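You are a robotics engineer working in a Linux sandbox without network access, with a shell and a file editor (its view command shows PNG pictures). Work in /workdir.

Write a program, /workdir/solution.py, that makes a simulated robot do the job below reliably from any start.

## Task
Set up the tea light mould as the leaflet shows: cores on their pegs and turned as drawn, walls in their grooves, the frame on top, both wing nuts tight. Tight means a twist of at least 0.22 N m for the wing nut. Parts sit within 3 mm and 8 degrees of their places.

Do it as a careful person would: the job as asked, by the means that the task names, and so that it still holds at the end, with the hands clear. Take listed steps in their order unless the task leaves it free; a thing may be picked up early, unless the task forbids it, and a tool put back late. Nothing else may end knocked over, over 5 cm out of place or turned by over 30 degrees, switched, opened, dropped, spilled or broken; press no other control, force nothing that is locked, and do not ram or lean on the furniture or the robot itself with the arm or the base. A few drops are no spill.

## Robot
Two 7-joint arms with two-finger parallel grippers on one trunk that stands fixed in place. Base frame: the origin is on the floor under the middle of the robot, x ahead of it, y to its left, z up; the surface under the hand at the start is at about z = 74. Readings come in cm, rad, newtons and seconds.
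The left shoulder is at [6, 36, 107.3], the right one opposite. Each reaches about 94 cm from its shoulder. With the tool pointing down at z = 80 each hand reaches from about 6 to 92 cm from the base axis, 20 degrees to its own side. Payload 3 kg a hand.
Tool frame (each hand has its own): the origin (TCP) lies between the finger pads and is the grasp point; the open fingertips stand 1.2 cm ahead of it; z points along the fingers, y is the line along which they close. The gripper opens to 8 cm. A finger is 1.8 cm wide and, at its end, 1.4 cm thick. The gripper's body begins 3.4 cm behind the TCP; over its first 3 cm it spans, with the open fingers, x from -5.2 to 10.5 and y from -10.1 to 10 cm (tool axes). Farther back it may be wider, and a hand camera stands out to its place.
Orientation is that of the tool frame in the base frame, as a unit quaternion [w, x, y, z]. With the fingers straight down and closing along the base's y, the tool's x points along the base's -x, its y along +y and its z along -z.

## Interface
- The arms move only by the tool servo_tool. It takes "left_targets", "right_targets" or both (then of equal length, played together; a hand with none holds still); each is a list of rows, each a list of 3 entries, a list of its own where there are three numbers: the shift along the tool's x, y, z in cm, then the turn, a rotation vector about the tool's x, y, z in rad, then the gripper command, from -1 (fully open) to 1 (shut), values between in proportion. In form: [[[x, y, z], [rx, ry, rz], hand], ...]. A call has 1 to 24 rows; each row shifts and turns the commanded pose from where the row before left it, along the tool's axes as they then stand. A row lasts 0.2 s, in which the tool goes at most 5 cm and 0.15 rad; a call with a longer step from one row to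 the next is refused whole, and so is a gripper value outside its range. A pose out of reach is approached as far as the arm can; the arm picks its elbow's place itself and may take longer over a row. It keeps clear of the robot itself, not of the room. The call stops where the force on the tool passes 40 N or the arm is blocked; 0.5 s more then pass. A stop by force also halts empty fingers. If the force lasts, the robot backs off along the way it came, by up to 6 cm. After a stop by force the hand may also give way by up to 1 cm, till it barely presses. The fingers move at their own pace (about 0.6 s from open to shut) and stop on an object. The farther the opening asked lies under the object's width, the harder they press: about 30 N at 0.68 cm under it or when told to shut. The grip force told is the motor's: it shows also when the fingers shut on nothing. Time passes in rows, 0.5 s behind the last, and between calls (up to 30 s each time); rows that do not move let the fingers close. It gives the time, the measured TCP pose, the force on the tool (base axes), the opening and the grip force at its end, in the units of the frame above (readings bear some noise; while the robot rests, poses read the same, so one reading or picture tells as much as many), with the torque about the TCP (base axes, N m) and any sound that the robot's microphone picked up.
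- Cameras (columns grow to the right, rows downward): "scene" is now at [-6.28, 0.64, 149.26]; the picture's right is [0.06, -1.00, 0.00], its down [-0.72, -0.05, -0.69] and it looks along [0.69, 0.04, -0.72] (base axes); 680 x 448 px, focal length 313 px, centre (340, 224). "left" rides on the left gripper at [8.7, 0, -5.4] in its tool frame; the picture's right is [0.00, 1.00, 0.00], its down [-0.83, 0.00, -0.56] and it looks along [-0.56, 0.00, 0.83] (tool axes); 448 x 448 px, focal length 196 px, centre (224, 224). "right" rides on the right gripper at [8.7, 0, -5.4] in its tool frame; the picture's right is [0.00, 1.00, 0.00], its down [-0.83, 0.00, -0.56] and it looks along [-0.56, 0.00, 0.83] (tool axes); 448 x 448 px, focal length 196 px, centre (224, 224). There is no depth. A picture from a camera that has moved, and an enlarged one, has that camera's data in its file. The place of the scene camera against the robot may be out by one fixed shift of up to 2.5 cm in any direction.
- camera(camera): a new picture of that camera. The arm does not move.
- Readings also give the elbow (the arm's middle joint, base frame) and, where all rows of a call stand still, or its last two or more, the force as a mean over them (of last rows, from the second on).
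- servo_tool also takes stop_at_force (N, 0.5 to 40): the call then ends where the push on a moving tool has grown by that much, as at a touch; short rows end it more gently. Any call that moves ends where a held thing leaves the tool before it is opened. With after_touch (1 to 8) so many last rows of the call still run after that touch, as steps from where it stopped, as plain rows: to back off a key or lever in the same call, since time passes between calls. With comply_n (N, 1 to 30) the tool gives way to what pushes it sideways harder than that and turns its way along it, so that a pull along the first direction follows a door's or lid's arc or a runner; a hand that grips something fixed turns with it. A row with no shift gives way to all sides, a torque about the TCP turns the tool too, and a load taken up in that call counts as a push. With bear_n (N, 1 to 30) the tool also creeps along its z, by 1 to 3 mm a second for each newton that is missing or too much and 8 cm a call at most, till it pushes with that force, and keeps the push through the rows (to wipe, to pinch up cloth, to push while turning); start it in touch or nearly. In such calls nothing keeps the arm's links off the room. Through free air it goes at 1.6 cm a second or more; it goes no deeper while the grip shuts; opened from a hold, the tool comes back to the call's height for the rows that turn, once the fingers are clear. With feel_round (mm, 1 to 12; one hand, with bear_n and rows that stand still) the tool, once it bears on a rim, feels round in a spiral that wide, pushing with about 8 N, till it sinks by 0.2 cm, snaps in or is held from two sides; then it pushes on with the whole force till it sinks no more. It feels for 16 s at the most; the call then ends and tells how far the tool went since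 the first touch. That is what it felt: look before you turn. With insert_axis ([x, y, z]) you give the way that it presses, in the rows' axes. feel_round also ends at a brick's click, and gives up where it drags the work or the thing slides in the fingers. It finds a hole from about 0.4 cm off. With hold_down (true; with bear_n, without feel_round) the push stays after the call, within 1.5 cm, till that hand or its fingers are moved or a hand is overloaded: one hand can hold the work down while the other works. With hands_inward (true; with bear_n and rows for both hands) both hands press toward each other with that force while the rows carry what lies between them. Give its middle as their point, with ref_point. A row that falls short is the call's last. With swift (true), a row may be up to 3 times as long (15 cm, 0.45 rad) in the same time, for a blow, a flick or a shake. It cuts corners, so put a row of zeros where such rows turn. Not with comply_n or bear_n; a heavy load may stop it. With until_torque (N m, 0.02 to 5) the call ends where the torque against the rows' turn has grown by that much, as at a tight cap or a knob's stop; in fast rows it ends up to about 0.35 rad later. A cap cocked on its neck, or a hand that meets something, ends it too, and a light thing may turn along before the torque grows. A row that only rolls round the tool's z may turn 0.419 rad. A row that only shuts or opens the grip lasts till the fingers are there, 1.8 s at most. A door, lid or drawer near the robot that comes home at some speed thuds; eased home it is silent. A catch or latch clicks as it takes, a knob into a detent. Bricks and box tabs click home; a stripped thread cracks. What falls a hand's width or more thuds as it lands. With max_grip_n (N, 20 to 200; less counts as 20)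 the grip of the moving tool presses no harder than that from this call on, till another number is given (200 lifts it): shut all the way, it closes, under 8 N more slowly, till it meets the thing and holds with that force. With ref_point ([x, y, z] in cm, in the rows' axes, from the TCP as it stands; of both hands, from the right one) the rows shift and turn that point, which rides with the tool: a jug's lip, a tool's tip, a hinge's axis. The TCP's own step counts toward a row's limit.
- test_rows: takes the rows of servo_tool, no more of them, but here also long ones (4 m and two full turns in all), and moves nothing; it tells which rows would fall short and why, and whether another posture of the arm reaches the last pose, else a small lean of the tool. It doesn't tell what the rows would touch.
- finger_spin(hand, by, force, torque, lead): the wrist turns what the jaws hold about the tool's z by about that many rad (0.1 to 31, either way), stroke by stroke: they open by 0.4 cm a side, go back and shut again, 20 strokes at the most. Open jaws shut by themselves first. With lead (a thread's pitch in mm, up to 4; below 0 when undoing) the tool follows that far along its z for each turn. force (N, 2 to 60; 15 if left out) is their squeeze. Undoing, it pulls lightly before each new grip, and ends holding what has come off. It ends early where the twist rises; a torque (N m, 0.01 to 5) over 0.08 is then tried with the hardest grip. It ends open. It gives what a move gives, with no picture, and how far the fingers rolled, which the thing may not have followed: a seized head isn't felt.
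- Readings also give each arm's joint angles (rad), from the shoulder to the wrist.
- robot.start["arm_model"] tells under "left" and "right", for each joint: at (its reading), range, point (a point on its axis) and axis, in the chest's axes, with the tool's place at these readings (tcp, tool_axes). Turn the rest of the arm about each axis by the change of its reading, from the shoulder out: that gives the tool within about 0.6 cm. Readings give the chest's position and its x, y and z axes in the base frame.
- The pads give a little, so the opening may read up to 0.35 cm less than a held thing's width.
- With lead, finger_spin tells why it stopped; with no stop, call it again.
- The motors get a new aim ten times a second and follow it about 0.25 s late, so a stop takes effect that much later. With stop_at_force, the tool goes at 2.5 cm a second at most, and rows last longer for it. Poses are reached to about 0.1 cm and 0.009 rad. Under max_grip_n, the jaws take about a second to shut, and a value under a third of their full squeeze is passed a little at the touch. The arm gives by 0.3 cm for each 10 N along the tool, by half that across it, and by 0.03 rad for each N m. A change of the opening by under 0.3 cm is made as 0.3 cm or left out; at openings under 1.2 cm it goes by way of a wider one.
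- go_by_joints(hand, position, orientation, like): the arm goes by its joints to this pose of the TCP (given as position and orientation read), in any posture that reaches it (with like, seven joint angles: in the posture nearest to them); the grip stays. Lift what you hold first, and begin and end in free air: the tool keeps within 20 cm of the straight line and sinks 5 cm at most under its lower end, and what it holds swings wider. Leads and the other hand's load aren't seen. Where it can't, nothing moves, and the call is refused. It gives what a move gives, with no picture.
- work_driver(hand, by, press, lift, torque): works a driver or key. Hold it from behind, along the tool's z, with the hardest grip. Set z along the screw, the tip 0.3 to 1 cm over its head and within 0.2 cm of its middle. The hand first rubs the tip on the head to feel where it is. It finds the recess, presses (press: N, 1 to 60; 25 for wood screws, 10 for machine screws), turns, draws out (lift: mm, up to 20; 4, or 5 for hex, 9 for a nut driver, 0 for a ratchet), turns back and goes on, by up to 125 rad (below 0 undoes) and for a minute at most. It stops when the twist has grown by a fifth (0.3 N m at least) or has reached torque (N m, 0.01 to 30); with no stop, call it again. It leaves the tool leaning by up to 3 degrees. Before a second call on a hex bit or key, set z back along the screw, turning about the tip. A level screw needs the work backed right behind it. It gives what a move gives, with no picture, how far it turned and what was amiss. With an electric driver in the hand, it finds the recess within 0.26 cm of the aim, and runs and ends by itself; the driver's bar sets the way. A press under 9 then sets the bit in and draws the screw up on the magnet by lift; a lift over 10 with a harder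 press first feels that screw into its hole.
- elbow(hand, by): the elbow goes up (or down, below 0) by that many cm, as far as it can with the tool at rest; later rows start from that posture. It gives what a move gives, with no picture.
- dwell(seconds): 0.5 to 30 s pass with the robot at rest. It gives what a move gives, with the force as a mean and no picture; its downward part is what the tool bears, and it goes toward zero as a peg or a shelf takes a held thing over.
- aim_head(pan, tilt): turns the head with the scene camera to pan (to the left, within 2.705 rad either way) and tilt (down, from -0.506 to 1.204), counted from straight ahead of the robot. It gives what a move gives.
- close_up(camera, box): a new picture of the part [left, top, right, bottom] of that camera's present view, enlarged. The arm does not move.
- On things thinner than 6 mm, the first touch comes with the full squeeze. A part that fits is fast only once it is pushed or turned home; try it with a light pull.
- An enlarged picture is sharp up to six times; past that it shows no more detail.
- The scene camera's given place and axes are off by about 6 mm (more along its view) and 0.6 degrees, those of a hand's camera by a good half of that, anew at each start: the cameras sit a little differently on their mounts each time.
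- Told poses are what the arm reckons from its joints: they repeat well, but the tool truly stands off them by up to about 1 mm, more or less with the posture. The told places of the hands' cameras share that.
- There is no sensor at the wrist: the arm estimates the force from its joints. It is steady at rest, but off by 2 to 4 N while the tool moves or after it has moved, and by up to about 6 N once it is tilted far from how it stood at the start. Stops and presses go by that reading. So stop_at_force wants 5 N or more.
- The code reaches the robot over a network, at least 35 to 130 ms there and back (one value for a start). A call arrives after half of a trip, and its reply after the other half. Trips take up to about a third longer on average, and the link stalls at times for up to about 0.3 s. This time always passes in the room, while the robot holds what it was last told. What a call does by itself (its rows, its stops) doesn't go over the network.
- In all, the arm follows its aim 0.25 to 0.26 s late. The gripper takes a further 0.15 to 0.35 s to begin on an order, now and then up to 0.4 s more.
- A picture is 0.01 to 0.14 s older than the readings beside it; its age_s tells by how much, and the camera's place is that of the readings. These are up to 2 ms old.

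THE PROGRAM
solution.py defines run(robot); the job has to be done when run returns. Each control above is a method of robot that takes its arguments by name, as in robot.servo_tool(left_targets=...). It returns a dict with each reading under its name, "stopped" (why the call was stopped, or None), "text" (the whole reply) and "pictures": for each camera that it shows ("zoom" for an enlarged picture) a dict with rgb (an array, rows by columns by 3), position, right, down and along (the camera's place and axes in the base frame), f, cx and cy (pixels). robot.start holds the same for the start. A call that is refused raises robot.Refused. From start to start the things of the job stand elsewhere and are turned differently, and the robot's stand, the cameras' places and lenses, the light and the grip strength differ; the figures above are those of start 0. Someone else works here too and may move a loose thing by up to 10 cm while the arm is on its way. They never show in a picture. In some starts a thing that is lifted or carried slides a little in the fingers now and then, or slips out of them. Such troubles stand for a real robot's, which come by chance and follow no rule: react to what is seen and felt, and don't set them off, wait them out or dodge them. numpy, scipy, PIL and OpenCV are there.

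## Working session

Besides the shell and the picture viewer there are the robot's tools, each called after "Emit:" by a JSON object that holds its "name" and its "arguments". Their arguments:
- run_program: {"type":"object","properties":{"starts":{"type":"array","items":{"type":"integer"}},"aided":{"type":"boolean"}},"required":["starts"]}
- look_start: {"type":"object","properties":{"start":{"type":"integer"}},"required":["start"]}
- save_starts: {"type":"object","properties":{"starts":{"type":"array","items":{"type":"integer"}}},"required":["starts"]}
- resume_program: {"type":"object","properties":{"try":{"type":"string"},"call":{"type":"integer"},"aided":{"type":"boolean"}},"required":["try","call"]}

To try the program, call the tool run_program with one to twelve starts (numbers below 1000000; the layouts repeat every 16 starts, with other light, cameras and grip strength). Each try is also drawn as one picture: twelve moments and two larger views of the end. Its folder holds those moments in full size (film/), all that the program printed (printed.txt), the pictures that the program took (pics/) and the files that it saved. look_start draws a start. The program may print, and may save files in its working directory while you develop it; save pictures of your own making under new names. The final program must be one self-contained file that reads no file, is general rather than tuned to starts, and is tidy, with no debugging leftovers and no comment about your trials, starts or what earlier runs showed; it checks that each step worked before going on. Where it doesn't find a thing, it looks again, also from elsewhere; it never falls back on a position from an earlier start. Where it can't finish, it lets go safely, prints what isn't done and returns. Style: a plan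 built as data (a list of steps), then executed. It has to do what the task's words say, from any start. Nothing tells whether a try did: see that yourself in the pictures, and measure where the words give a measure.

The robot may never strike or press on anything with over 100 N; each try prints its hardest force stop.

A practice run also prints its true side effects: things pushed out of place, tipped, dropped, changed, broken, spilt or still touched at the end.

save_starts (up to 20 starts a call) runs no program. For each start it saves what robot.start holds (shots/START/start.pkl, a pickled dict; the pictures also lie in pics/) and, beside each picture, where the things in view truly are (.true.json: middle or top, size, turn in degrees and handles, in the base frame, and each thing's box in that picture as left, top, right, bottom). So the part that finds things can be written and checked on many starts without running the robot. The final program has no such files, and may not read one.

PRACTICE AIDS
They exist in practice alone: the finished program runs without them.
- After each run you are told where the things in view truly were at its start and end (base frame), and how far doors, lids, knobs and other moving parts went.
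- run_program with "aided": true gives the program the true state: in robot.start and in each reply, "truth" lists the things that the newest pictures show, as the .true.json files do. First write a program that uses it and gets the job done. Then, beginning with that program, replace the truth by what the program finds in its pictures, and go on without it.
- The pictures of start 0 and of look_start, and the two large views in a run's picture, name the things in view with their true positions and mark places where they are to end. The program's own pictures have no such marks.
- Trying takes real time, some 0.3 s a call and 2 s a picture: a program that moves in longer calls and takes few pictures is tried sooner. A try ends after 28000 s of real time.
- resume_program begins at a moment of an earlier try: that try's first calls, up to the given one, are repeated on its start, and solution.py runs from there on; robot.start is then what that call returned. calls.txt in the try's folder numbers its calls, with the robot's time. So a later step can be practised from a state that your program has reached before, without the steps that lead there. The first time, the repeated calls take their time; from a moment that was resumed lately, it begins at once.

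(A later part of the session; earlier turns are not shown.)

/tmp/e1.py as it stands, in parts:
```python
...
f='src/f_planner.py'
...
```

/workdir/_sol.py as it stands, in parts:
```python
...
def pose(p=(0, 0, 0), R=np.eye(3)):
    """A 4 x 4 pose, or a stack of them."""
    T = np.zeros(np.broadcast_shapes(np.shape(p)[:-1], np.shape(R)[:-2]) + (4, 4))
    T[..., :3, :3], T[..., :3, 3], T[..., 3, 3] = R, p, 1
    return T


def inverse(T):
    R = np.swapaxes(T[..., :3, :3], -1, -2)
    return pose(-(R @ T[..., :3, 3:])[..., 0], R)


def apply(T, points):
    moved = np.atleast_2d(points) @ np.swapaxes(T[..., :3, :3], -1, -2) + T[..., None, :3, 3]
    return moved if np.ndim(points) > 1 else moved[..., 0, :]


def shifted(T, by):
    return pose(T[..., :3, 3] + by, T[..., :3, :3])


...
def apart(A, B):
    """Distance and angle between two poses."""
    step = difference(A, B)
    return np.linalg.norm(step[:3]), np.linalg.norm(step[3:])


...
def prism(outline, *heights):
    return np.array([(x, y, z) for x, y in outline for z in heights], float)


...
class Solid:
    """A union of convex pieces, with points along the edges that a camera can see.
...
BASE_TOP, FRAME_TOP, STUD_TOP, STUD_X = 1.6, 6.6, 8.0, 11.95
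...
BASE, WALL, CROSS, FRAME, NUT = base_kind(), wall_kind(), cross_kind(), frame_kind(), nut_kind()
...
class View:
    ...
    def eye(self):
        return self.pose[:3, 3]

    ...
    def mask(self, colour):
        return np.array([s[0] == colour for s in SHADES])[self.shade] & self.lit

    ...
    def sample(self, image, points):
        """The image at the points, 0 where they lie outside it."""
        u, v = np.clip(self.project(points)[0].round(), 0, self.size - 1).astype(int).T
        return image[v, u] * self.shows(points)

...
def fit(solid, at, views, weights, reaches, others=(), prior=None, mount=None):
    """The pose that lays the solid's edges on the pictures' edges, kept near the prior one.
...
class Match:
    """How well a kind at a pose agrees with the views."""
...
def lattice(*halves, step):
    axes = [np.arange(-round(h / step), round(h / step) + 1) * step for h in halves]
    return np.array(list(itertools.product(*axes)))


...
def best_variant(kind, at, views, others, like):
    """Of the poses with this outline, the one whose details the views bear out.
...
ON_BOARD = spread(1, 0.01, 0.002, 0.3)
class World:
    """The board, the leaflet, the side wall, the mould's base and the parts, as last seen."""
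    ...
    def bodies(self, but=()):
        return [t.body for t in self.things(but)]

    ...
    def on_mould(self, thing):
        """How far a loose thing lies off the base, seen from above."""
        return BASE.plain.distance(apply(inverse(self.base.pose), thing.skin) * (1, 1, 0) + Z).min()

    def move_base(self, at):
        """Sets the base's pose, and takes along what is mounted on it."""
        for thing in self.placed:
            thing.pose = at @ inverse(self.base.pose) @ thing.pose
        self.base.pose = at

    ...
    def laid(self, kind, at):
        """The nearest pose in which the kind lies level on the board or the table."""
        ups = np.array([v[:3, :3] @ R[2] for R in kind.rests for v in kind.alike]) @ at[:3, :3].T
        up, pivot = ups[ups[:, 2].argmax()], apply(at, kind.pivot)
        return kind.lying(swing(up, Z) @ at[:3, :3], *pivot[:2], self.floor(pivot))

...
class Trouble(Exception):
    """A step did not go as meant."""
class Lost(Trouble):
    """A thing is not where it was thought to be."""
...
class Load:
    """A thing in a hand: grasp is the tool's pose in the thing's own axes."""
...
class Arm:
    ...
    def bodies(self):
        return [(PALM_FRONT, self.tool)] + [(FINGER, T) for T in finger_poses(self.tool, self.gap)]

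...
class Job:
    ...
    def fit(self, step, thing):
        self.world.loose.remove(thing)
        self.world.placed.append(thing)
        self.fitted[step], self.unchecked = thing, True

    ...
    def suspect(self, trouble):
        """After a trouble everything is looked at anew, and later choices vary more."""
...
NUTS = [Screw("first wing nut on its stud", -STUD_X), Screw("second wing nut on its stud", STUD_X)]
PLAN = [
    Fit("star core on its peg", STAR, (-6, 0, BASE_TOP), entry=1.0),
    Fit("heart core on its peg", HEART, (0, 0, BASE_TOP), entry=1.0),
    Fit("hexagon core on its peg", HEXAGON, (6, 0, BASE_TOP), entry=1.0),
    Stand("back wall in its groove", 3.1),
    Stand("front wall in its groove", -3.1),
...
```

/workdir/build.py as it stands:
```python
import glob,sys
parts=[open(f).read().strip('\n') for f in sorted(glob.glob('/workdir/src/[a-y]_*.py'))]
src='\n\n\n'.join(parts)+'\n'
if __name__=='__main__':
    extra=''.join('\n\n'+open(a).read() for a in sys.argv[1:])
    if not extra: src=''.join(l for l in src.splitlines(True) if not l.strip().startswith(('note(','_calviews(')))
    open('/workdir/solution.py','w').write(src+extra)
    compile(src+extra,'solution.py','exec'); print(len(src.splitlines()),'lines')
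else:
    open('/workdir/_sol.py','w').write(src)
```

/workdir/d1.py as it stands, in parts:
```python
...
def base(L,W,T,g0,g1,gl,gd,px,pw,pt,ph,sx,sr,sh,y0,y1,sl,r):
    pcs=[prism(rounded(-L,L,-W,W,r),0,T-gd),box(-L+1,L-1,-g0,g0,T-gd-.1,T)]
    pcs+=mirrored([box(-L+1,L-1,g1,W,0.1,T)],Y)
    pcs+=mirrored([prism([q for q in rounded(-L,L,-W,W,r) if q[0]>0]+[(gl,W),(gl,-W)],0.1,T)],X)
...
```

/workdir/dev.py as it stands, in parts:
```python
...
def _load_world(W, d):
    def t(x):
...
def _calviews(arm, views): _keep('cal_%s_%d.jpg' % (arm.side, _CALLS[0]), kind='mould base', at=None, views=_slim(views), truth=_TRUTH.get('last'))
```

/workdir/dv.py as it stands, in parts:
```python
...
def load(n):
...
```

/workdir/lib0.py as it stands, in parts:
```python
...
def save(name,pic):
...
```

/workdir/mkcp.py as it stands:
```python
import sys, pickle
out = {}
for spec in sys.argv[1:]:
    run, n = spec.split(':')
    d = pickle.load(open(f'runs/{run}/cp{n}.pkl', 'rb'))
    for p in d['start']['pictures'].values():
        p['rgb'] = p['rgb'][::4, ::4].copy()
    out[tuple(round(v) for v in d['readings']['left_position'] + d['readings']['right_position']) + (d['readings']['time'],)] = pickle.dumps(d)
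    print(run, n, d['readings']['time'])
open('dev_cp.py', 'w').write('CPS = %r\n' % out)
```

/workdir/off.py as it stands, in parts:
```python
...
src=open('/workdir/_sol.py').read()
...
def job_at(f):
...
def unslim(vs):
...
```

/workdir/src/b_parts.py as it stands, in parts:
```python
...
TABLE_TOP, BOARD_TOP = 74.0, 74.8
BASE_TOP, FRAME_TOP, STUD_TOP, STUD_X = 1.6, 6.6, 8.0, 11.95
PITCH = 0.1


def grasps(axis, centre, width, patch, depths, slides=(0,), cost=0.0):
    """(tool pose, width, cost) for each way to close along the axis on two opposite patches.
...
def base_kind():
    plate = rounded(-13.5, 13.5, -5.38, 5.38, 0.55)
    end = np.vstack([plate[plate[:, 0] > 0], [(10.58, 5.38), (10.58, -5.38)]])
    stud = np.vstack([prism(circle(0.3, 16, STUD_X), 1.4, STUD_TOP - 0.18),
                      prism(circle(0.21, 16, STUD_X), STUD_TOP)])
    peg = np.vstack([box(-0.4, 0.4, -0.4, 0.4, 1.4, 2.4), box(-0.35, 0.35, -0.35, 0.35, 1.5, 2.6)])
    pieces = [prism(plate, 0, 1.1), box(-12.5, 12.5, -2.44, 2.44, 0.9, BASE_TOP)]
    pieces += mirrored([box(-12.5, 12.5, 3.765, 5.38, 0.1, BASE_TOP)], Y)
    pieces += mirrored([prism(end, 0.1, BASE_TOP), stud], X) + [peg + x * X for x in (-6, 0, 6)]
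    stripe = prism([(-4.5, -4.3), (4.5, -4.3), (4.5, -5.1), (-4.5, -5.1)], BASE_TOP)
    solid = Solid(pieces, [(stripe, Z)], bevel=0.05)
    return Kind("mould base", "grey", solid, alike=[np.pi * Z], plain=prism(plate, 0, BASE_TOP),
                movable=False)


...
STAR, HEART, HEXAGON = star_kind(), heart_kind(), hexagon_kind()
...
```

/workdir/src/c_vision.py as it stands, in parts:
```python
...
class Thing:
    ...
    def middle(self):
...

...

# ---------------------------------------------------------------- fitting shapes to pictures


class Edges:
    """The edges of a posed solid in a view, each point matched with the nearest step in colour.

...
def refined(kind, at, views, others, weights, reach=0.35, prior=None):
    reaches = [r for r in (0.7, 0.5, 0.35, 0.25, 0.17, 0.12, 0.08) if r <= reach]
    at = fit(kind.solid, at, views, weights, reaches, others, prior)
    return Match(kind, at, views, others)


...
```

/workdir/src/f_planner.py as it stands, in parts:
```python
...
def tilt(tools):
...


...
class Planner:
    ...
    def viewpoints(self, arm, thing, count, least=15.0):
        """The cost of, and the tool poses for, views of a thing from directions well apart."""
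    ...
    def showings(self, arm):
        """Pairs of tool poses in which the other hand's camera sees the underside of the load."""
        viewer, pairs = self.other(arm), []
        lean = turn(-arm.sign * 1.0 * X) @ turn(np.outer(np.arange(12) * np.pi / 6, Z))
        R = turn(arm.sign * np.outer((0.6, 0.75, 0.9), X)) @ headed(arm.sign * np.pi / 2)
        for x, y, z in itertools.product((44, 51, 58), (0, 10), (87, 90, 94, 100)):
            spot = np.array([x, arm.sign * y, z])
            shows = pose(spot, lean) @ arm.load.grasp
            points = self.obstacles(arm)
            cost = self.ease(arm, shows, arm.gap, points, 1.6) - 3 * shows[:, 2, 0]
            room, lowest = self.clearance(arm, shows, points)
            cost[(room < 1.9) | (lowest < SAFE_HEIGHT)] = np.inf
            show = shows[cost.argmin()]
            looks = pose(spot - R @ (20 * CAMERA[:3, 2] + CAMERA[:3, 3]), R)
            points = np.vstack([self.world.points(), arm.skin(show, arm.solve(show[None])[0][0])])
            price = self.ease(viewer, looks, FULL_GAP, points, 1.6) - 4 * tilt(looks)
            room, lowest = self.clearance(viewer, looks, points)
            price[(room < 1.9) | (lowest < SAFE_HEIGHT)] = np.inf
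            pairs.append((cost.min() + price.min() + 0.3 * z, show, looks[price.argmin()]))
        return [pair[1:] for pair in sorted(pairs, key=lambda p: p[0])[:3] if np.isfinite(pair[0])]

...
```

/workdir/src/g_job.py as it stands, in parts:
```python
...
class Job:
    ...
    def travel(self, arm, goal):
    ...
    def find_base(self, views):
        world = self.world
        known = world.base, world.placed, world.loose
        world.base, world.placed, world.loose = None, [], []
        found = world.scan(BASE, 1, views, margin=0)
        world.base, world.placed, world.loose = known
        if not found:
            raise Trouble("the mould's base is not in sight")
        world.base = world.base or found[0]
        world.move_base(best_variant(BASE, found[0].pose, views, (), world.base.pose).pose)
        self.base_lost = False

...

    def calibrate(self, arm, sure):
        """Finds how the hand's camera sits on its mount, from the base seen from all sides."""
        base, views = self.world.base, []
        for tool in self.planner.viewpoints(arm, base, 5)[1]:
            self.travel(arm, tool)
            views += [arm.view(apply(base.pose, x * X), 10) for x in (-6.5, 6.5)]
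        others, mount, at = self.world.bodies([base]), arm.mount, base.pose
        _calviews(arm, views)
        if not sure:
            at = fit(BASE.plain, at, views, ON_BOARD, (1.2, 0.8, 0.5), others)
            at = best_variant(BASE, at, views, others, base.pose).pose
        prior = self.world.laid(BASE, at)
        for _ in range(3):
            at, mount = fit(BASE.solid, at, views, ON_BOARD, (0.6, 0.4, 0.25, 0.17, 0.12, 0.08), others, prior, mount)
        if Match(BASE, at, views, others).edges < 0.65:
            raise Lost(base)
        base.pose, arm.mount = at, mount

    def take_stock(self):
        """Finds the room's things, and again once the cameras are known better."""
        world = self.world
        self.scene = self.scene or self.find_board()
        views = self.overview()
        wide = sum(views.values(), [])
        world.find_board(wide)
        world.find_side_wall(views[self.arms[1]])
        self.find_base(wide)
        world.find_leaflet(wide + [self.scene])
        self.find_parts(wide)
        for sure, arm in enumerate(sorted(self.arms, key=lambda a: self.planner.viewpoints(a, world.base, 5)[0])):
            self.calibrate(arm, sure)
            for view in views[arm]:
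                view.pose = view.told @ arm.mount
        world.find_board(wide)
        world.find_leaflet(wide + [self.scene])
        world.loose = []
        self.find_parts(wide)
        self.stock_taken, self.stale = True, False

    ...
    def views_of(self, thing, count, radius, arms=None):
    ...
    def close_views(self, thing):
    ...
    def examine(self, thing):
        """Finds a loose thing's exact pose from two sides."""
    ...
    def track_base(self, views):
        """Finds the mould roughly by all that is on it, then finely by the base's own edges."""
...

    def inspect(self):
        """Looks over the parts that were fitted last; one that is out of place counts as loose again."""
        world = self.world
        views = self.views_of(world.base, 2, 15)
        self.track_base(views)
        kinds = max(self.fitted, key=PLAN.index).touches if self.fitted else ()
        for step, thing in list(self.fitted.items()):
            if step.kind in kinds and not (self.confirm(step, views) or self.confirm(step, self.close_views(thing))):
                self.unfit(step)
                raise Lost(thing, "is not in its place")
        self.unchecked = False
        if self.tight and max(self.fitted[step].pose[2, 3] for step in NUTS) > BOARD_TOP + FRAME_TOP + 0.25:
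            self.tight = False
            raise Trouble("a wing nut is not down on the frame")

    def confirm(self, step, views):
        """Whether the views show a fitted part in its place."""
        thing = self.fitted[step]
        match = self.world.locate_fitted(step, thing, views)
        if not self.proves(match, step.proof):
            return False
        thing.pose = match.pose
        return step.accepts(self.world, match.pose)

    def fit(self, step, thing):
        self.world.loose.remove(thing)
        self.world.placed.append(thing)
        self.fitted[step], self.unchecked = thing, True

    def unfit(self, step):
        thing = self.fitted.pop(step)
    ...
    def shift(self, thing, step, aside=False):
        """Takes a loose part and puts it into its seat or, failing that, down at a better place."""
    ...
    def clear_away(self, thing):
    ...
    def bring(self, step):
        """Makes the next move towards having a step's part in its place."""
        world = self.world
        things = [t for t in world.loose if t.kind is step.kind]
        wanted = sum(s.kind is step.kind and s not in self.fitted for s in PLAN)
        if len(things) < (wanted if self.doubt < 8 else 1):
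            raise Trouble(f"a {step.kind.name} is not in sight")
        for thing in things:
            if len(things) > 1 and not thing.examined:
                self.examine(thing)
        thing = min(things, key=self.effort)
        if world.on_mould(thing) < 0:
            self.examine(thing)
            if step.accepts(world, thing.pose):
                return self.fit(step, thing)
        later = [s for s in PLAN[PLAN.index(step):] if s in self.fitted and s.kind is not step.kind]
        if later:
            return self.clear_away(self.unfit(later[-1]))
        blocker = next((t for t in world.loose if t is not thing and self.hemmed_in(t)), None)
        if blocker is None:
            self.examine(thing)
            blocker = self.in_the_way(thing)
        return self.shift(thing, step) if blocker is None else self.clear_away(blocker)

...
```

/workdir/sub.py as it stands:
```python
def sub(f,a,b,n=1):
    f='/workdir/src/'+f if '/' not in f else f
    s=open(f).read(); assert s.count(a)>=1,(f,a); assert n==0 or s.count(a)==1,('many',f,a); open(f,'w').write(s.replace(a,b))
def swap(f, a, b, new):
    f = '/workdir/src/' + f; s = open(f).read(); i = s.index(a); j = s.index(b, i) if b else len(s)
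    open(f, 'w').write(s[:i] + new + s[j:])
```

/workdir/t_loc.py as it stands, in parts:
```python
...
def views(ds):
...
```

```bash
cd /workdir && cat > t_cal2.py <<'E'
exec(open("off.py").read())
def cal(views,W,at):
    others=W.bodies([W.base]); mount=np.eye(4); prior=W.laid(BASE,at)
    for v in views: v.pose=v.told
    at=fit(BASE.plain,at,views,ON_BOARD,(1.2,.8,.5),others); at=best_variant(BASE,at,views,others,W.base.pose).pose; prior=W.laid(BASE,at)
    for n in range(5):
        at,mount=fit(BASE.solid,at,views,ON_BOARD,(0.6,0.4,0.25,0.17,0.12,0.08),others,prior,mount); e=Match(BASE,at,views,others).edges
        if n>0 and e>.75: break
    return at,mount,e
for r in sorted(glob.glob(sys.argv[1])):
    s=sorted(glob.glob(r+'/o00*_survey.pkl'))
    if not s: continue
    wide=unslim(pickle.load(open(s[0],'rb'))['views']); out=[]
    for side,w in (('left',wide[:2]),('right',wide[2:])):
        fs=sorted(glob.glob(r+'/cal_%s_*.pkl'%side),key=lambda f:int(f.split('_')[-1][:-4]))
        if not fs: continue
        d=pickle.load(open(fs[0],'rb')); W=World(); _load_world(W,d['world']); views=unslim(d['views'])
        t=[t for t in (d['truth'] or []) if 'base' in t['name']]; ty=t[0]['yaw'] if t else float(sys.argv[2]) if len(sys.argv)>2 else 0
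        for vs in (views,views+w):
            at,mount,e=cal(vs,W,W.base.pose); y=(np.degrees(np.arctan2(*at[1::-1,0]))-ty+90)%180-90
            out.append('%s e%.2f dyaw %5.2f'%(side[0],e,y))
    print(r[5:],'truth',ty,' | '.join(out),flush=True)
E
(timeout 570 python3 t_cal2.py 'runs/039*' > /tmp/r1.txt 2>&1 & timeout 570 python3 t_cal2.py 'runs/034_start2*' > /tmp/r2.txt 2>&1; wait); cat /tmp/r1.txt /tmp/r2.txt
```

```text
039_start32 truth -89.0 l e0.93 dyaw -0.51 | l e0.91 dyaw -0.50 | r e0.88 dyaw -0.27 | r e0.86 dyaw -0.33
039_start33 truth -90.0 l e0.91 dyaw  0.31 | l e0.91 dyaw  0.36 | r e0.88 dyaw  0.28 | r e0.89 dyaw  0.30
039_start36 truth -88.0 l e0.91 dyaw  0.29 | l e0.91 dyaw -0.20 | r e0.91 dyaw  0.30 | r e0.91 dyaw  0.17
039_start42 truth 113.0 l e0.91 dyaw  0.15 | l e0.89 dyaw  0.12 | r e0.82 dyaw  0.19 | r e0.81 dyaw  0.19
039_start43 truth -83.0 l e0.92 dyaw  0.23 | l e0.92 dyaw  0.10 | r e0.92 dyaw -0.16 | r e0.91 dyaw -0.01
039_start44 truth -86.0 l e0.90 dyaw -0.50 | l e0.90 dyaw -0.30 | r e0.88 dyaw -0.25 | r e0.88 dyaw -0.33
039_start46 truth 87.0 l e0.90 dyaw  0.55 | l e0.90 dyaw  0.50 | r e0.89 dyaw  0.30 | r e0.89 dyaw  0.36
039_start47 truth -92.0 l e0.92 dyaw  0.30 | l e0.91 dyaw  0.27 | r e0.88 dyaw  0.79 | r e0.88 dyaw  0.33
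034_start20 truth -88.0 l e0.91 dyaw  0.80 | l e0.90 dyaw  0.23 | r e0.89 dyaw -0.03 | r e0.89 dyaw  0.02
034_start21 truth -90.0 l e0.84 dyaw -0.43 | l e0.85 dyaw -0.20 | r e0.89 dyaw -0.03 | r e0.88 dyaw -0.07
034_start22 truth -89.0 l e0.90 dyaw  0.26 | l e0.89 dyaw  0.10 | r e0.85 dyaw -0.12 | r e0.85 dyaw -0.13
034_start23 truth -92.0 l e0.92 dyaw  0.51 | l e0.92 dyaw  0.54 | r e0.90 dyaw  0.25 | r e0.90 dyaw  0.39
034_start24 truth -93.0 l e0.90 dyaw -0.47 | l e0.89 dyaw -0.30 | r e0.89 dyaw -0.75 | r e0.88 dyaw -0.45
034_start25 truth 63.0 l e0.84 dyaw  0.55 | l e0.84 dyaw  0.45 | r e0.87 dyaw -0.07 | r e0.86 dyaw  0.24
034_start26 truth 113.0 l e0.86 dyaw  0.92 | l e0.56 dyaw  0.45 | r e0.86 dyaw  0.25 | r e0.83 dyaw  0.28
034_start28 truth -86.0 l e0.91 dyaw -0.73 | l e0.91 dyaw -0.36 | r e0.89 dyaw -0.38 | r e0.89 dyaw -0.47
034_start29 truth -82.0 l e0.89 dyaw -0.15 | l e0.89 dyaw -0.02 | r e0.91 dyaw  0.22 | r e0.90 dyaw  0.23
```

```bash
cd /workdir && cat > t_cal3.py <<'E'
exec(open("off.py").read())
def cal(views,w,W,at,mode):
    others=W.bodies([W.base]); mount=np.eye(4); es=[]
    for v in views+w: v.pose=v.told
    at=fit(BASE.plain,at,views,ON_BOARD,(1.2,.8,.5),others); at=best_variant(BASE,at,views,others,W.base.pose).pose; prior=W.laid(BASE,at)
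    if mode==1: at,mount=fit(BASE.plain,at,views+w,ON_BOARD,(1.2,.9,.7,.5,.35),others,prior,mount)
    if mode==2: at,mount=fit(BASE.solid,at,views+w,ON_BOARD,(1.2,1.2,.9,.9,.7,.7),others,prior,mount)
    for n in range(4):
        at,mount=fit(BASE.solid,at,views+w,ON_BOARD,(0.6,0.4,0.25,0.17,0.12,0.08),others,prior,mount); e=Match(BASE,at,views,others).edges; es.append(e)
        if e>.78: break
    return at,mount,es
for r in sys.argv[1:]:
    s=sorted(glob.glob(r+'/o00*_survey.pkl'))
    wide=unslim(pickle.load(open(s[0],'rb'))['views'])
    for side,w in (('left',wide[:2]),('right',wide[2:])):
      for f in sorted(glob.glob(r+'/cal_%s_*.pkl'%side),key=lambda f:int(f.split('_')[-1][:-4])):
        d=pickle.load(open(f,'rb')); W=World(); _load_world(W,d['world']); views=unslim(d['views']); out=[]
        for mode in (0,1,2):
            at,mount,es=cal(views,w,W,W.base.pose,mode)
            out.append('%s %5.1f'%(np.array(es),np.degrees(np.arctan2(*at[1::-1,0]))))
        print(f[5:-4],' | '.join(out),flush=True)
E
(timeout 570 python3 t_cal3.py runs/041_start214 runs/041_start209 runs/034_start26 > /tmp/r1.txt 2>&1 & timeout 570 python3 t_cal3.py runs/041_start223 runs/041_start21[0135] runs/041_start208 > /tmp/r2.txt 2>&1; wait); cat /tmp/r1.txt /tmp/r2.txt
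```

```text
041_start214/cal_left_44 [0.84] -87.7 | [0.85] -87.6 | [0.85] -87.7
041_start214/cal_left_114 [0.9] -88.8 | [0.89] -88.8 | [0.89] -88.8
041_start214/cal_left_226 [0.82] -88.8 | [0.82] -88.8 | [0.82] -88.8
041_start214/cal_right_72 [0.5  0.69 0.91] -89.0 | [0.91] -89.0 | [0.91] -89.0
041_start214/cal_right_143 [0.48 0.87] -89.1 | [0.87] -89.1 | [0.87] -89.1
041_start214/cal_right_184 [0.52 0.52 0.51 0.61] -89.1 | [0.9] -89.0 | [0.9] -89.0
041_start214/cal_right_256 [0.54 0.89] -89.1 | [0.89] -89.1 | [0.89] -89.1
041_start209/cal_left_43 [0.76 0.77 0.77 0.76]  89.5 | [0.76 0.77 0.76 0.77]  89.5 | [0.76 0.77 0.77 0.76]  89.5
041_start209/cal_right_71 [0.9] -89.6 | [0.9] -89.6 | [0.9] -89.6
034_start26/cal_left_44 [0.46 0.86] 113.3 | [0.86] 113.3 | [0.86] 113.3
034_start26/cal_right_71 [0.86] 113.3 | [0.86] 113.3 | [0.86] 113.3
041_start223/cal_left_72 [0.47 0.52 0.59 0.91] -91.8 | [0.91] -91.8 | [0.91] -91.8
041_start223/cal_left_112 [0.91] -91.7 | [0.91] -91.7 | [0.91] -91.7
041_start223/cal_right_43 [0.88] -91.4 | [0.88] -91.4 | [0.88] -91.4
041_start223/cal_right_143 [0.89] -91.6 | [0.89] -91.6 | [0.89] -91.6
041_start210/cal_left_45 [0.92] -89.5 | [0.92] -89.5 | [0.92] -89.5
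041_start210/cal_right_72 [0.87] -89.4 | [0.87] -89.4 | [0.87] -89.4
041_start211/cal_left_43 [0.8]  90.4 | [0.8]  90.4 | [0.8]  90.4
041_start211/cal_right_70 [0.88] -89.7 | [0.88] -89.7 | [0.88] -89.7
041_start213/cal_left_48 [0.92] -90.1 | [0.92] -90.1 | [0.92] -90.1
041_start213/cal_right_74 [0.91] -90.1 | [0.91] -90.1 | [0.91] -90.1
041_start215/cal_left_72 [0.91] -91.4 | [0.91] -91.4 | [0.91] -91.4
041_start215/cal_right_43 [0.9] -91.7 | [0.9] -91.7 | [0.9] -91.7
041_start208/cal_left_48 [0.87] -90.0 | [0.87] -90.0 | [0.87] -90.0
041_start208/cal_right_75 [0.89] -89.5 | [0.89] -89.5 | [0.89] -89.5
```

```bash
cd /workdir && cat > t_stripe.py <<'E'
exec(open("off.py").read())
spots=lattice(4,.6,0,step=.2)+(0,-4.7,BASE_TOP); ims=[]
for r in sorted(glob.glob('runs/041*')+glob.glob('runs/039*')+glob.glob('runs/034_start2*')):
    out=[]
    for f in sorted(glob.glob(r+'/cal_*.pkl'),key=lambda f:int(f.split('_')[-1][:-4]))[:2]:
        d=pickle.load(open(f,'rb')); W=World(); _load_world(W,d['world']); views=unslim(d['views'])
        at=W.base.pose
        out.append('%4.0f %s'%(np.degrees(np.arctan2(*at[1::-1,0])),np.array([sum(np.mean(v.sample(v.mask('orange'),apply(at@w,spots))) for v in views) for w in BASE.alike])))
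        if ('209' in r or '211' in r) and 'left' in f: ims+=[cv2.resize(v.rgb.astype(np.uint8),(320,320)) for v in views[::3]]
    wide=unslim(pickle.load(open(sorted(glob.glob(r+'/o00*_survey.pkl'))[0],'rb'))['views'])
    print(r[5:],' | '.join(out),'wide',np.array([sum(np.mean(v.sample(v.mask('orange'),apply(at@w,spots))) for v in wide) for w in BASE.alike]),flush=True)
Image.fromarray(np.vstack([np.hstack(ims[:4]),np.hstack(ims[4:8])])).save('/tmp/a.png')
E
python3 t_stripe.py; grep -h "mount" runs/041_start2{09,11}/log.txt
```

```text
034_start20  -88 [4.32 0.  ] |  -87 [3.8 0. ] wide [1.14 0.  ]
034_start21  -90 [2.38 0.  ] |  -90 [4.24 0.  ] wide [0.95 0.  ]
034_start22  -89 [4.3 0. ] |  -89 [4.06 0.  ] wide [0.8 0. ]
034_start23  -91 [3.59 0.  ] |  -92 [4.8 0. ] wide [1.18 0.  ]
034_start24  -92 [4.69 0.  ] |  -94 [4.66 0.  ] wide [1.18 0.  ]
034_start25   63 [5.05 0.  ] |   64 [4.44 0.  ] wide [0.6 0. ]
034_start26  113 [2.25 0.  ] |  114 [3.68 0.  ] wide [0.74 0.  ]
034_start28  -86 [4.48 0.  ] |  -87 [4.34 0.  ] wide [0.9 0. ]
034_start29  -82 [3.52 0.  ] |  -82 [4.75 0.  ] wide [1.13 0.  ]
039_start32  -90 [4.12 0.  ] |  -90 [3.29 0.  ] wide [0.49 0.  ]
039_start33  -90 [4.23 0.  ] |  -90 [4.98 0.  ] wide [1.32 0.  ]
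039_start36  -88 [4.61 0.  ] |  -88 [3.78 0.  ] wide [1.26 0.  ]
039_start42  113 [3.36 0.  ] |  113 [3.51 0.  ] wide [0.26 0.  ]
039_start43  -82 [4.76 0.  ] |  -83 [5.01 0.  ] wide [1.22 0.  ]
039_start44  -86 [4.46 0.  ] |  -86 [4.2 0. ] wide [1.05 0.  ]
039_start46   88 [1.34 0.  ] |   87 [5.17 0.  ] wide [0.64 0.  ]
039_start47  -91 [4.69 0.  ] |  -91 [4.62 0.  ] wide [1.32 0.  ]
041_start208  -90 [4. 0.] |  -91 [4.28 0.  ] wide [0.52 0.  ]
041_start209  -90 [2.82 0.  ] |   89 [0.   4.03] wide [0.   1.16]
041_start210  -90 [4.32 0.  ] |  -90 [4.26 0.  ] wide [1.2 0. ]
041_start211  -90 [3.71 0.  ] |   91 [0.   4.73] wide [0.   1.13]
041_start213  -91 [4.48 0.  ] |  -90 [4.78 0.  ] wide [0.9 0. ]
041_start214  -89 [4.38 0.  ] |  -87 [3.16 0.  ] wide [0.92 0.  ]
041_start215  -93 [4.62 0.  ] |  -92 [3.89 0.  ] wide [0.78 0.  ]
041_start216  -93 [4.76 0.  ] |  -93 [4.76 0.  ] wide [0.63 0.  ]
041_start217   63 [4.8 0. ] |   64 [4.72 0.  ] wide [0.89 0.  ]
041_start221  -82 [3.62 0.  ] |  -82 [4.73 0.  ] wide [0.83 0.  ]
041_start222   88 [4.72 0.  ] |   87 [3.84 0.  ] wide [0.44 0.  ]
041_start223  -92 [4.92 0.  ] |  -91 [3.61 0.  ] wide [1.24 0.  ]
 201 mount left [ 0.58  0.34 -0.2   0.2  -0.56  0.65] base [51.2   9.87 74.79] yaw 89.36
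 238 mount right [-0.02 -0.23 -0.25  0.07  0.13 -0.15] base [51.27  9.99 74.82] yaw 90.40
2756   STOP servo_tool stopped in row 15 (right hand): the torque grew by the amount asked; the commanded pose is [51.23 -1.43 82.94] [ 0.52  0.45  0.13  2.15 -0.1   0.55  0.  ] [23.9, -24.6, 132.09] [-0.1, 1.1, 0.8]
2756 stroke right h0.02 came 1.90 stopped in row 15 (right hand): the torque grew by the amount asked; the commanded pose is now the measured one [-0.07, -0.16, 0.05] [[0.5, 1.6, 0.2], [-0.1, 1.1, 0.8]]
2791   STOP servo_tool stopped in row 13 (left hand): the torque grew by the amount asked; the commanded pose is  [51.28 22.32 82.94] [-0.01  0.27  0.28  2.48 -0.17  0.41 -0.77] [21.99, 33.9, 135.7] [0.3, 0.9, 0.9]
2791 stroke left h0.02 came 1.69 stopped in row 13 (left hand): the torque grew by the amount asked; the commanded pose is now the measured one [-0.13, -0.04, -0.02] [[0.3, 0.9, 0.9], [0.1, 1.4, 0.1]]
2809   STOP servo_tool stopped in row 3 (right hand): the torque grew by the amount asked; the commanded pose is  [51.2  -1.41 82.93] [-0.04  0.58  0.68  2.11 -0.61  0.65 -2.62] [28.99, -31.8, 130.12] [0.2, 2.3, -0.8]
2809 stroke right h-1.00 came 0.19 stopped in row 3 (right hand): the torque grew by the amount asked; the commanded pose is now the measured one [0.03, -0.04, 0.05] [[1.5, 0.8, 0.5], [0.2, 2.3, -0.8]]
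3014   STOP servo_tool stopped in row 4 (left hand): the torque grew by the amount asked; the commanded pose is n [51.44 22.43 82.95] [ 0.23  0.26  0.05  2.48 -0.04  0.4  -1.05] [21.39, 31.89, 135.8] [1.3, -0.4, 0.0]
3014 stroke left h-0.00 came 0.33 stopped in row 4 (left hand): the torque grew by the amount asked; the commanded pose is now the measured one [-0.18, 0.01, 0.22] [[1.3, -0.4, 0.0], [2.4, 1.0, 0.0]]
3033   STOP servo_tool stopped in row 6 (right hand): the torque grew by the amount asked; the commanded pose is  [51.15 -1.32 82.89] [-0.04  0.59  0.69  2.11 -0.62  0.65 -2.5 ] [28.99, -31.78, 130.09] [-3.1, -4.5, 3.2]
3033 stroke right h-0.00 came 0.60 stopped in row 6 (right hand): the torque grew by the amount asked; the commanded pose is now the measured one [0.04, 0.05, 0.26] [[1.7, 1.8, 0.0], [-3.1, -4.5, 3.2]]
 191 mount left [ 0.42  0.11  0.27 -0.09  0.29 -0.22] base [54.94  3.02 74.8 ] yaw 90.61
 223 mount right [ 0.01  0.06 -0.56 -0.1   0.17  0.34] base [54.94  3.12 74.84] yaw 90.46
```

View /tmp/a.png

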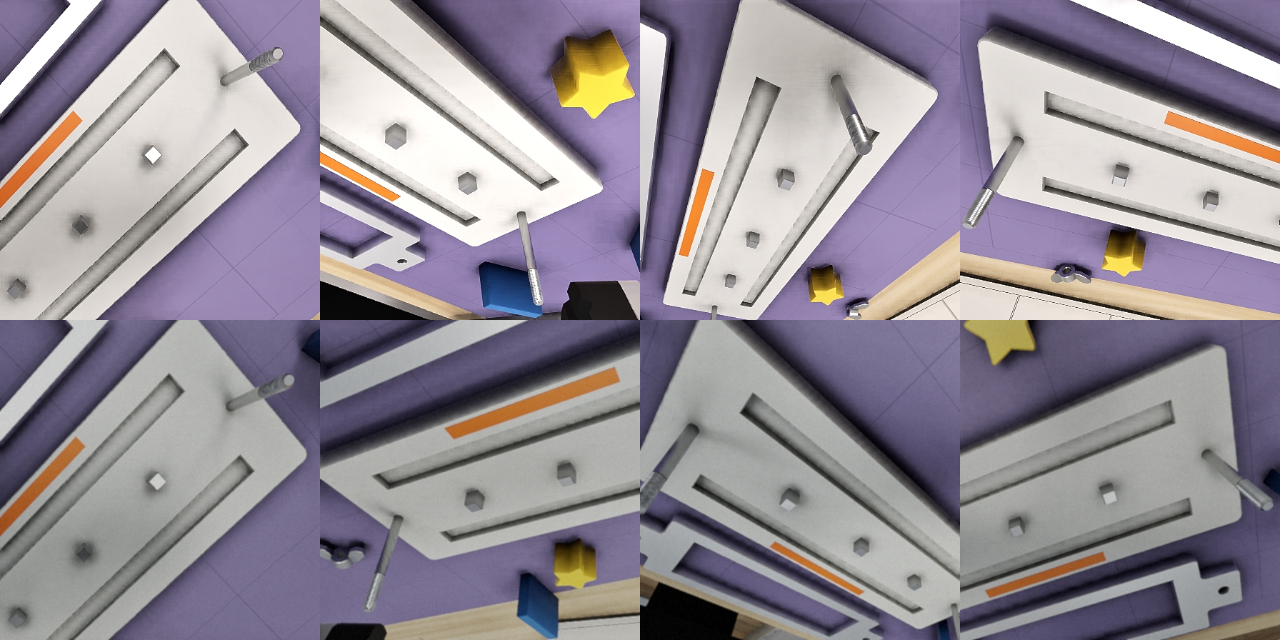

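```bash
cd /workdir; cat > /tmp/e.py <<'E'
from sub import sub, swap
swap('g_job.py','    def calibrate(self, arm, sure):','    def take_stock(','''    def calibrate(self, arm, wide):
        """Finds how the hand's camera sits on its mount, from the base seen from afar and from all sides."""
        base, views = self.world.base, []
        for tool in self.planner.viewpoints(arm, base, 5)[1]:
            self.travel(arm, tool)
            views += [arm.view(apply(base.pose, x * X), 10) for x in (-6.5, 6.5)]
        _calviews(arm, views)
        others = self.world.bodies([base])
        at = fit(BASE.plain, base.pose, views, ON_BOARD, (1.2, 0.8, 0.5), others)
        at = max(at @ BASE.alike, key=lambda way_round: stripe_shown(way_round, views))
        prior, mount = self.world.laid(BASE, at), arm.mount
        at, mount = fit(BASE.plain, at, views + wide, ON_BOARD, (1.2, 0.9, 0.7, 0.5, 0.35), others, prior, mount)
        for _ in range(3):
            at, mount = fit(BASE.solid, at, views + wide, ON_BOARD, REACHES[1:], others, prior, mount)
        if Match(BASE, at, views, others).edges < 0.65 or stripe_shown(at, views) < 0.05:
            raise Lost(base)
        base.pose, arm.mount = at, mount

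''')
sub('g_job.py','''        for sure, arm in enumerate(sorted(self.arms, key=lambda a: self.planner.viewpoints(a, world.base, 5)[0])):
            self.calibrate(arm, sure)
            for view in views[arm]:
                view.pose = view.told @ arm.mount
''','''        for arm in sorted(self.arms, key=lambda a: -self.planner.viewpoints(a, world.base, 5)[0]):
            self.calibrate(arm, views[arm])
''')
sub('g_job.py','''        world.move_base(best_variant(BASE, found[0].pose, views, (), world.base.pose).pose)
''','''        world.move_base(min(found[0].pose @ BASE.alike, key=lambda at: apart(at, world.base.pose)[1]))
''')
sub('c_vision.py','''    reaches = [r for r in (0.7, 0.5, 0.35, 0.25, 0.17, 0.12, 0.08) if r <= reach]
    at = fit(kind.solid, at, views, weights, reaches, others, prior)
''','''    at = fit(kind.solid, at, views, weights, [r for r in REACHES if r <= reach], others, prior)
''')
sub('c_vision.py','''# ---------------------------------------------------------------- fitting shapes to pictures

''','''# ---------------------------------------------------------------- fitting shapes to pictures

REACHES = (0.7, 0.5, 0.35, 0.25, 0.17, 0.12, 0.08)

''')
s=open('src/c_vision.py').read().rstrip('\n')+'''


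def stripe_shown(at, views):
    """How much orange the views show where a base at the pose has the stripe that marks its front."""
    spots = apply(at, lattice(4, 0.6, 0, step=0.2) + STRIPE.mean(0))
    return np.mean([view.sample(view.mask("orange"), spots) for view in views])
'''
open('src/c_vision.py','w').write(s)
sub('b_parts.py','''    stripe = prism([(-4.5, -4.3), (4.5, -4.3), (4.5, -5.1), (-4.5, -5.1)], BASE_TOP)
    solid = Solid(pieces, [(stripe, Z)], bevel=0.05)
''','''    solid = Solid(pieces, [(STRIPE, Z)], bevel=0.05)
''')
sub('b_parts.py','PITCH = 0.1\n','STRIPE = prism([(-4.5, -4.3), (4.5, -4.3), (4.5, -5.1), (-4.5, -5.1)], BASE_TOP)\nPITCH = 0.1\n')
# inspect: what lies on the mould first
swap('g_job.py','    def inspect(self):','    def confirm(','''    def inspect(self):
        """Looks over the parts that were fitted last; one that is out of place counts as loose again.

        A loose part that lies on the mould hides what is under it, so the look waits till it is gone.
        """
        world = self.world
        for thing in [t for t in world.loose if world.on_mould(t) < 0]:
            self.examine(thing)
        views = self.views_of(world.base, 2, 15)
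        self.track_base(views)
        if any(world.on_mould(t) < 0 for t in world.loose):
            return
        kinds = max(self.fitted, key=PLAN.index).touches if self.fitted else ()
        for step, thing in list(self.fitted.items()):
            if step.kind in kinds and not (self.confirm(step, views) or self.confirm(step, self.close_views(thing))):
                self.unfit(step)
                raise Lost(thing, "is not in its place")
        self.unchecked = False
        if self.tight and not all(self.down(step) or self.down(step, again=True) for step in NUTS):
            self.tight = False
            raise Trouble("a wing nut is not down on the frame")

    def down(self, step, again=False):
        """Whether a nut lies on the frame, as last seen or at a closer look."""
        nut = self.fitted[step]
        if again:
            self.confirm(step, self.close_views(nut))
        return nut.pose[2, 3] < BOARD_TOP + FRAME_TOP + 0.25

''')
sub('g_job.py','''        return self.shift(thing, step) if blocker is None else self.clear_away(blocker)''','''        return self.shift(thing, step, aside=self.unchecked) if blocker is None else self.clear_away(blocker)''')
sub('f_planner.py','''        for x, y, z in itertools.product((44, 51, 58), (0, 10), (87, 90, 94, 100)):
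            spot = np.array([x, arm.sign * y, z])
''','''        for x, y, z in itertools.product((-10, -3, 4), (0, 10, 20), (87, 90, 94, 100)):
            spot = np.array([self.world.board.middle[0] + x, arm.sign * y, z])
''')
sub('f_planner.py','''price.min() + 0.3 * z, show''','''price.min() + 0.4 * (z - x), show''')
sub('f_planner.py','''sees the underside of the load."""''','''sees the underside of the load, low over the board."""''')
E
PYTHONPATH=. python3 /tmp/e.py && cat > t_show.py <<'E'
exec(open("off.py").read())
for r in sorted(glob.glob('runs/041*')):
    f=sorted(glob.glob(r+'/cp*.pkl'),key=lambda f:int(f.split('cp')[-1][:-4]))[0]
    j=job_at(f); W=j.world; P=j.planner; out=[]
    t=[t for t in W.loose if t.kind is STAR][0]
    for arm in j.arms:
        g=STAR.grasps[np.argmin(STAR.costs+5*tilt(STAR.grasps))]; arm.load=Load(t,g,3.2); arm.readings[arm.side+'_finger_gap']=3.2; t0=time.time()
        s=P.showings(arm); out.append('%s %d %s %.0fs'%(arm.side[0],len(s),s and (s[0][0]@inverse(g))[:3,3].round(0),time.time()-t0)); arm.load=None
    print(r[9:],'board %.0f'%W.board.middle[0],'base',W.base.middle[:2].round(0),' | '.join(out),flush=True)
E
timeout 560 python3 t_show.py
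```

```text
start208 board 63 base [77. 15.] l 3 [67.  0. 87.] 2s | r 3 [67.  0. 87.] 2s
start209 board 51 base [51. 10.] l 3 [55.  0. 87.] 2s | r 3 [55.  0. 87.] 2s
start210 board 52 base [51.  1.] l 3 [56.  0. 87.] 2s | r 3 [56.  0. 87.] 2s
start211 board 55 base [55.  3.] l 3 [59.  0. 87.] 2s | r 3 [59.  0. 87.] 2s
start213 board 65 base [65.  0.] l 3 [69.  0. 87.] 2s | r 3 [69.  0. 87.] 2s
start214 board 48 base [48.  3.] l 3 [52.  0. 87.] 2s | r 3 [52.  0. 87.] 2s
start215 board 56 base [56.  5.] l 3 [60.  0. 87.] 2s | r 3 [60.  0. 87.] 2s
start216 board 53 base [53.  4.] l 3 [57.  0. 87.] 2s | r 3 [57.  0. 87.] 2s
start217 board 52 base [60.  8.] l 3 [56.  0. 87.] 2s | r 3 [56.  0. 87.] 2s
start221 board 50 base [54. -3.] l 3 [54.  0. 87.] 2s | r 3 [54.  0. 87.] 2s
start222 board 47 base [47. -9.] l 3 [51.  0. 87.] 2s | r 3 [51.  0. 87.] 2s
start223 board 62 base [61.  5.] l 3 [66.  0. 87.] 2s | r 3 [66.  0. 87.] 2s
```

```bash
cd /workdir && sed -n '570,576p' runs/041_start211/calls.txt | cut -c1-150; cat > dev_x.py <<'E'
def PATCH(job, start):
    job.arms[0].readings.update({k: v for k, v in start.items() if k != 'pictures'})
    for a in job.arms: a.aim = a.tool
    arm = job.arms[0]; arm.opening = 0.0
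    frame = [t for t in job.world.loose if t.kind is FRAME][0]
    frame.pose = shifted(frame.pose, (11.8, 0, 9.5))
    job.suspect(Lost(frame)); return job
E
python3 mkcp.py 041_start211:556 && python3 build.py dev.py dev_cp.py dev_x.py dev_run.py
```

```text
570 864.2 s servo_tool
571 864.3 s close_up
572 864.5 s test_rows
573 866.1 s servo_tool
574 866.9 s servo_tool
575 867.0 s test_rows
576 870.1 s servo_tool
041_start211 556 844.0
2561 lines
```

Emit:
{"name": "resume_program", "arguments": {"try": "041_start211", "call": 573, "aided": true}}

```text
start 211: the program ran to its end; ended at 1625 s after 486 calls; force stops 0; side effects: none; picture: runs/042_start211/film.png
truly, at the start (base frame, cm): mould base middle [54.8, 3.0, 78.8], turned -90.0 degrees; star core middle [65.2, -0.7, 76.1], turned -21.0 degrees; heart core middle [66.1, 20.1, 76.1], turned -89.0 degrees; hexagon core middle [42.6, -21.6, 76.1], turned 159.0 degrees; grooved wall middle [49.0, 41.9, 77.0], turned 144.0 degrees; grooved wall middle [56.5, -37.1, 77.0], turned 19.0 degrees; cross wall middle [61.0, 37.6, 76.8], turned -149.0 degrees; cross wall middle [58.1, 21.5, 76.8], turned 105.0 degrees; cross wall middle [49.6, -15.2, 76.8], turned -35.0 degrees; cross wall middle [70.0, -6.1, 76.8], turned -88.0 degrees; clamp frame middle [43.0, 2.9, 75.3], turned -90.0 degrees; wing nut middle [66.0, 29.6, 75.5], turned 1.0 degrees; wing nut middle [57.9, -17.5, 75.5], turned -121.0 degrees; work board middle [54.8, 3.0, 74.4], turned -90.0 degrees; mould leaflet middle [91.9, 9.4, 87.3], turned -100.0 degrees
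truly, at the end (base frame, cm): mould base middle [55.8, 2.9, 78.8], turned -89.0 degrees; star core middle [55.8, -3.0, 77.7], turned 91.0 degrees; heart core middle [55.9, 3.0, 77.7], turned 91.0 degrees; hexagon core middle [55.7, 8.9, 77.7], turned 91.0 degrees; grooved wall middle [52.7, 2.9, 78.1], turned -89.0 degrees; grooved wall middle [58.9, 3.0, 78.1], turned 91.0 degrees; cross wall middle [55.7, 11.9, 78.4], turned -89.0 degrees; cross wall middle [56.0, -6.1, 78.4], turned 91.0 degrees; cross wall middle [55.9, -0.1, 78.4], turned 91.0 degrees; cross wall middle [55.8, 5.9, 78.4], turned 91.0 degrees; clamp frame middle [55.8, 2.9, 80.9], turned -89.0 degrees; wing nut middle [56.0, -9.0, 82.4], turned 41.0 degrees
Trouble: the wing nut slipped out of the fingers.
The mould is set up.
```

```bash
cd /workdir; grep -vE "stroke|gap|tr_" runs/042_start211/log.txt | cut -c1-170 | tail -42; python3 -c "
from PIL import Image
i=Image.open('runs/042_start211/film.png'); i.crop((0,600,1280,1000)).save('/tmp/a.png')"
```

```text
 709     o027_loc_wing e0.79 c0.70 [66.11 29.64 75.54] moved [ 0.14 -0.01 -0.03] up [-0. -1. -0.] off level 0.01
 717     o028_loc_wing e0.81 c0.64 [ 57.97 -17.34  75.56] moved [-0.02  0.02 -0.  ] up [ 0. -1. -0.] off level 0.01
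 719   move wing nut right cost 18.6 w3.72 tilt 0>57 [ 58.7  -23.92  75.2 ] grasp [ 0.   -0.63  1.95]
 725   STOP servo_tool stopped in row 1 (right hand): the held thing left the tool; the commanded pose is now the [ 57.25 -16.9   78.2 ] [ 0.21  0.52  0.13  2.21 -0.16  0
 725 TROUBLE the wing nut slipped out of the fingers @ bring shift pick lift go arrives follow stretch check_load call 706
 742 parts wing(66.1,29.6) wing(56.7,-16.7)
 753   check frame on top e0.91 [ 0.02 -0.05  0.01] 0.07  
 753 STEP first wing nut on its stud cp 730
 758     o033_loc_wing e0.77 c0.52 [ 57.09 -16.62  75.46] moved [ 0.37  0.12 -0.11] up [ 0.   -0.88 -0.48] off level 0.01
 766     o034_loc_wing e0.83 c0.62 [66.11 29.63 75.54] moved [-0.   -0.01  0.  ] up [ 0. -1.  0.] off level 0.01
 767   move wing nut left cost 16.6 w3.68 tilt 40>34 [64.04 27.12 75.  ] grasp [ 0.   -0.85  1.53]
 776   move wing nut left cost 8.1 w3.67 tilt 40>34 [64.03 27.13 74.99] grasp [ 0.02 -1.03  1.52]
 791 STEP first wing nut on its stud cp 765
 796     o038_loc_wing e0.78 c0.47 [64.09 27.11 75.82] moved [ 0.32 -0.02 -0.01] up [0. 0. 1.] off level 0.01
 797   move wing nut left cost 1.1 w3.72 tilt 0>0 home grasp [0.  0.  1.7]
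 807   move wing nut left cost 0.9 w3.67 tilt 0>2 home grasp [-0.    0.05  1.68]
 824 insert 0 0 left -0.05 [-2.0, 0.3, 5.7]
 833   check first wing nut e0.79 [-0.03  0.01 -0.2 ] 1.09  
 833 STEP second wing nut on its stud cp 804
 841     o046_loc_wing e0.82 c0.55 [ 57.11 -16.6   75.46] moved [ 0.03  0.01 -0.  ] up [ 0.   -0.88 -0.48] off level 0.01
 843   move wing nut right cost 36.5 w3.68 tilt 17>52 [ 59.17 -23.92  75.54] grasp [ 0.   -1.01  1.07]
 857   move wing nut right cost 28.4 w3.64 tilt 17>52 [ 59.17 -23.92  75.54] grasp [-0.07 -1.03  1.17]
 868 STEP second wing nut on its stud cp 833
 875     o050_loc_wing e0.75 c0.71 [ 57.64 -23.91  75.45] moved [-0.51  0.01 -0.1 ] up [-0.   -0.88 -0.48] off level 0.00
 877   move wing nut left cost 25.4 w3.68 tilt 34>52 [64.24 27.4  75.23] grasp [-0.   -0.99  0.85]
 895   move wing nut left cost 14.6 w3.64 tilt 34>49 [64.27 27.4  75.22] grasp [ 0.02 -0.89  0.89]
 910 STEP second wing nut on its stud cp 867
 916     o054_loc_wing e0.80 c0.51 [64.35 27.44 75.82] moved [ 0.59  0.31 -0.  ] up [ 0. -0.  1.] off level 0.00
 916   move wing nut left cost 0.1 w3.72 tilt 0>0 home grasp [0.  0.  1.7]
 925   move wing nut left cost 0.2 w3.67 tilt 0>2 home grasp [0.03 0.07 1.66]
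 936 insert 0 0 left -0.16 [-1.2, -0.6, 1.3]
 943   check first wing nut e0.80 [ 0.01 -0.01 -0.14] 1.06  
 943   check second wing nu e0.84 [ 0.02 -0.04 -0.13] 1.02  
 943 STEP both wing nuts tight cp 904
 946   check second wing nu e0.82 [-0.01 -0.01 -0.11] 1.05  
 962   check first wing nut e0.87 [ 0.01 -0.01 -0.12] 1.08  
1571   STOP servo_tool stopped in row 16 (left hand): the torque grew by the amount asked; the commanded pose is  [55.52 14.81 83.03] [-0.21  0.47  0.58  2.24 -0.5   0.56
1605   STOP servo_tool stopped in row 15 (right hand): the torque grew by the amount asked; the commanded pose is [56.07 -8.94 82.94] [ 0.46  0.45  0.03  2.15 -0.03  0.55
1629   STOP servo_tool stopped in row 3 (left hand): the torque grew by the amount asked; the commanded pose is n [55.57 14.82 83.06] [ 0.33  0.38  0.07  2.26 -0.05  0.5 
1658   check first wing nut e0.84 [ 0.01  0.01 -0.73] 1.90  
1658   check second wing nu e0.78 [-0.    0.   -0.72] 2.05  
1661 END 12 True calls 1042 sim 1624.6
```

View /tmp/a.png

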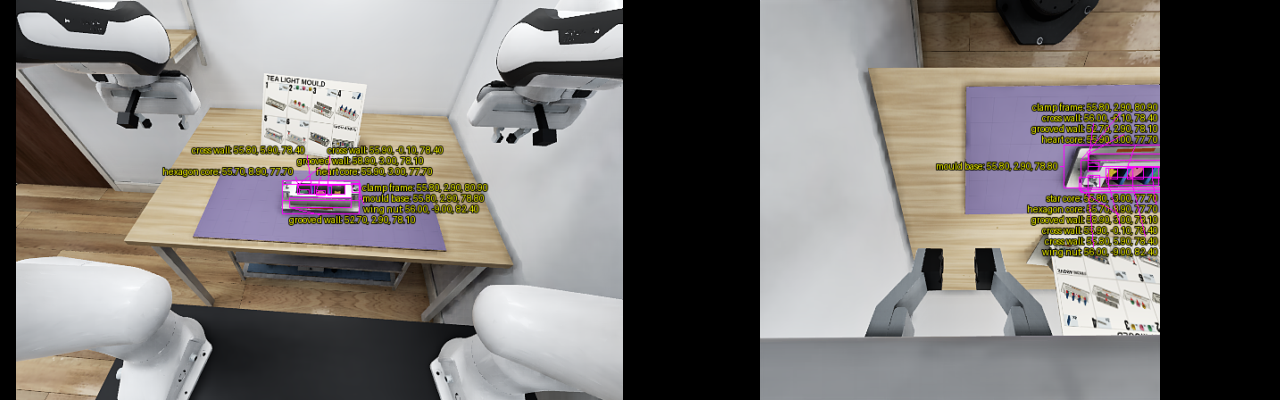

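```bash
cd /workdir && rm -rf runs/02*/pics runs/03[0-8]*/pics; ls runs/042_start211 | grep -v "^o\|^cp"; python3 build.py dev.py dev_run.py
```

```text
calls.txt
film
film.png
log.txt
pics
printed.txt
solution.py
2561 lines
```

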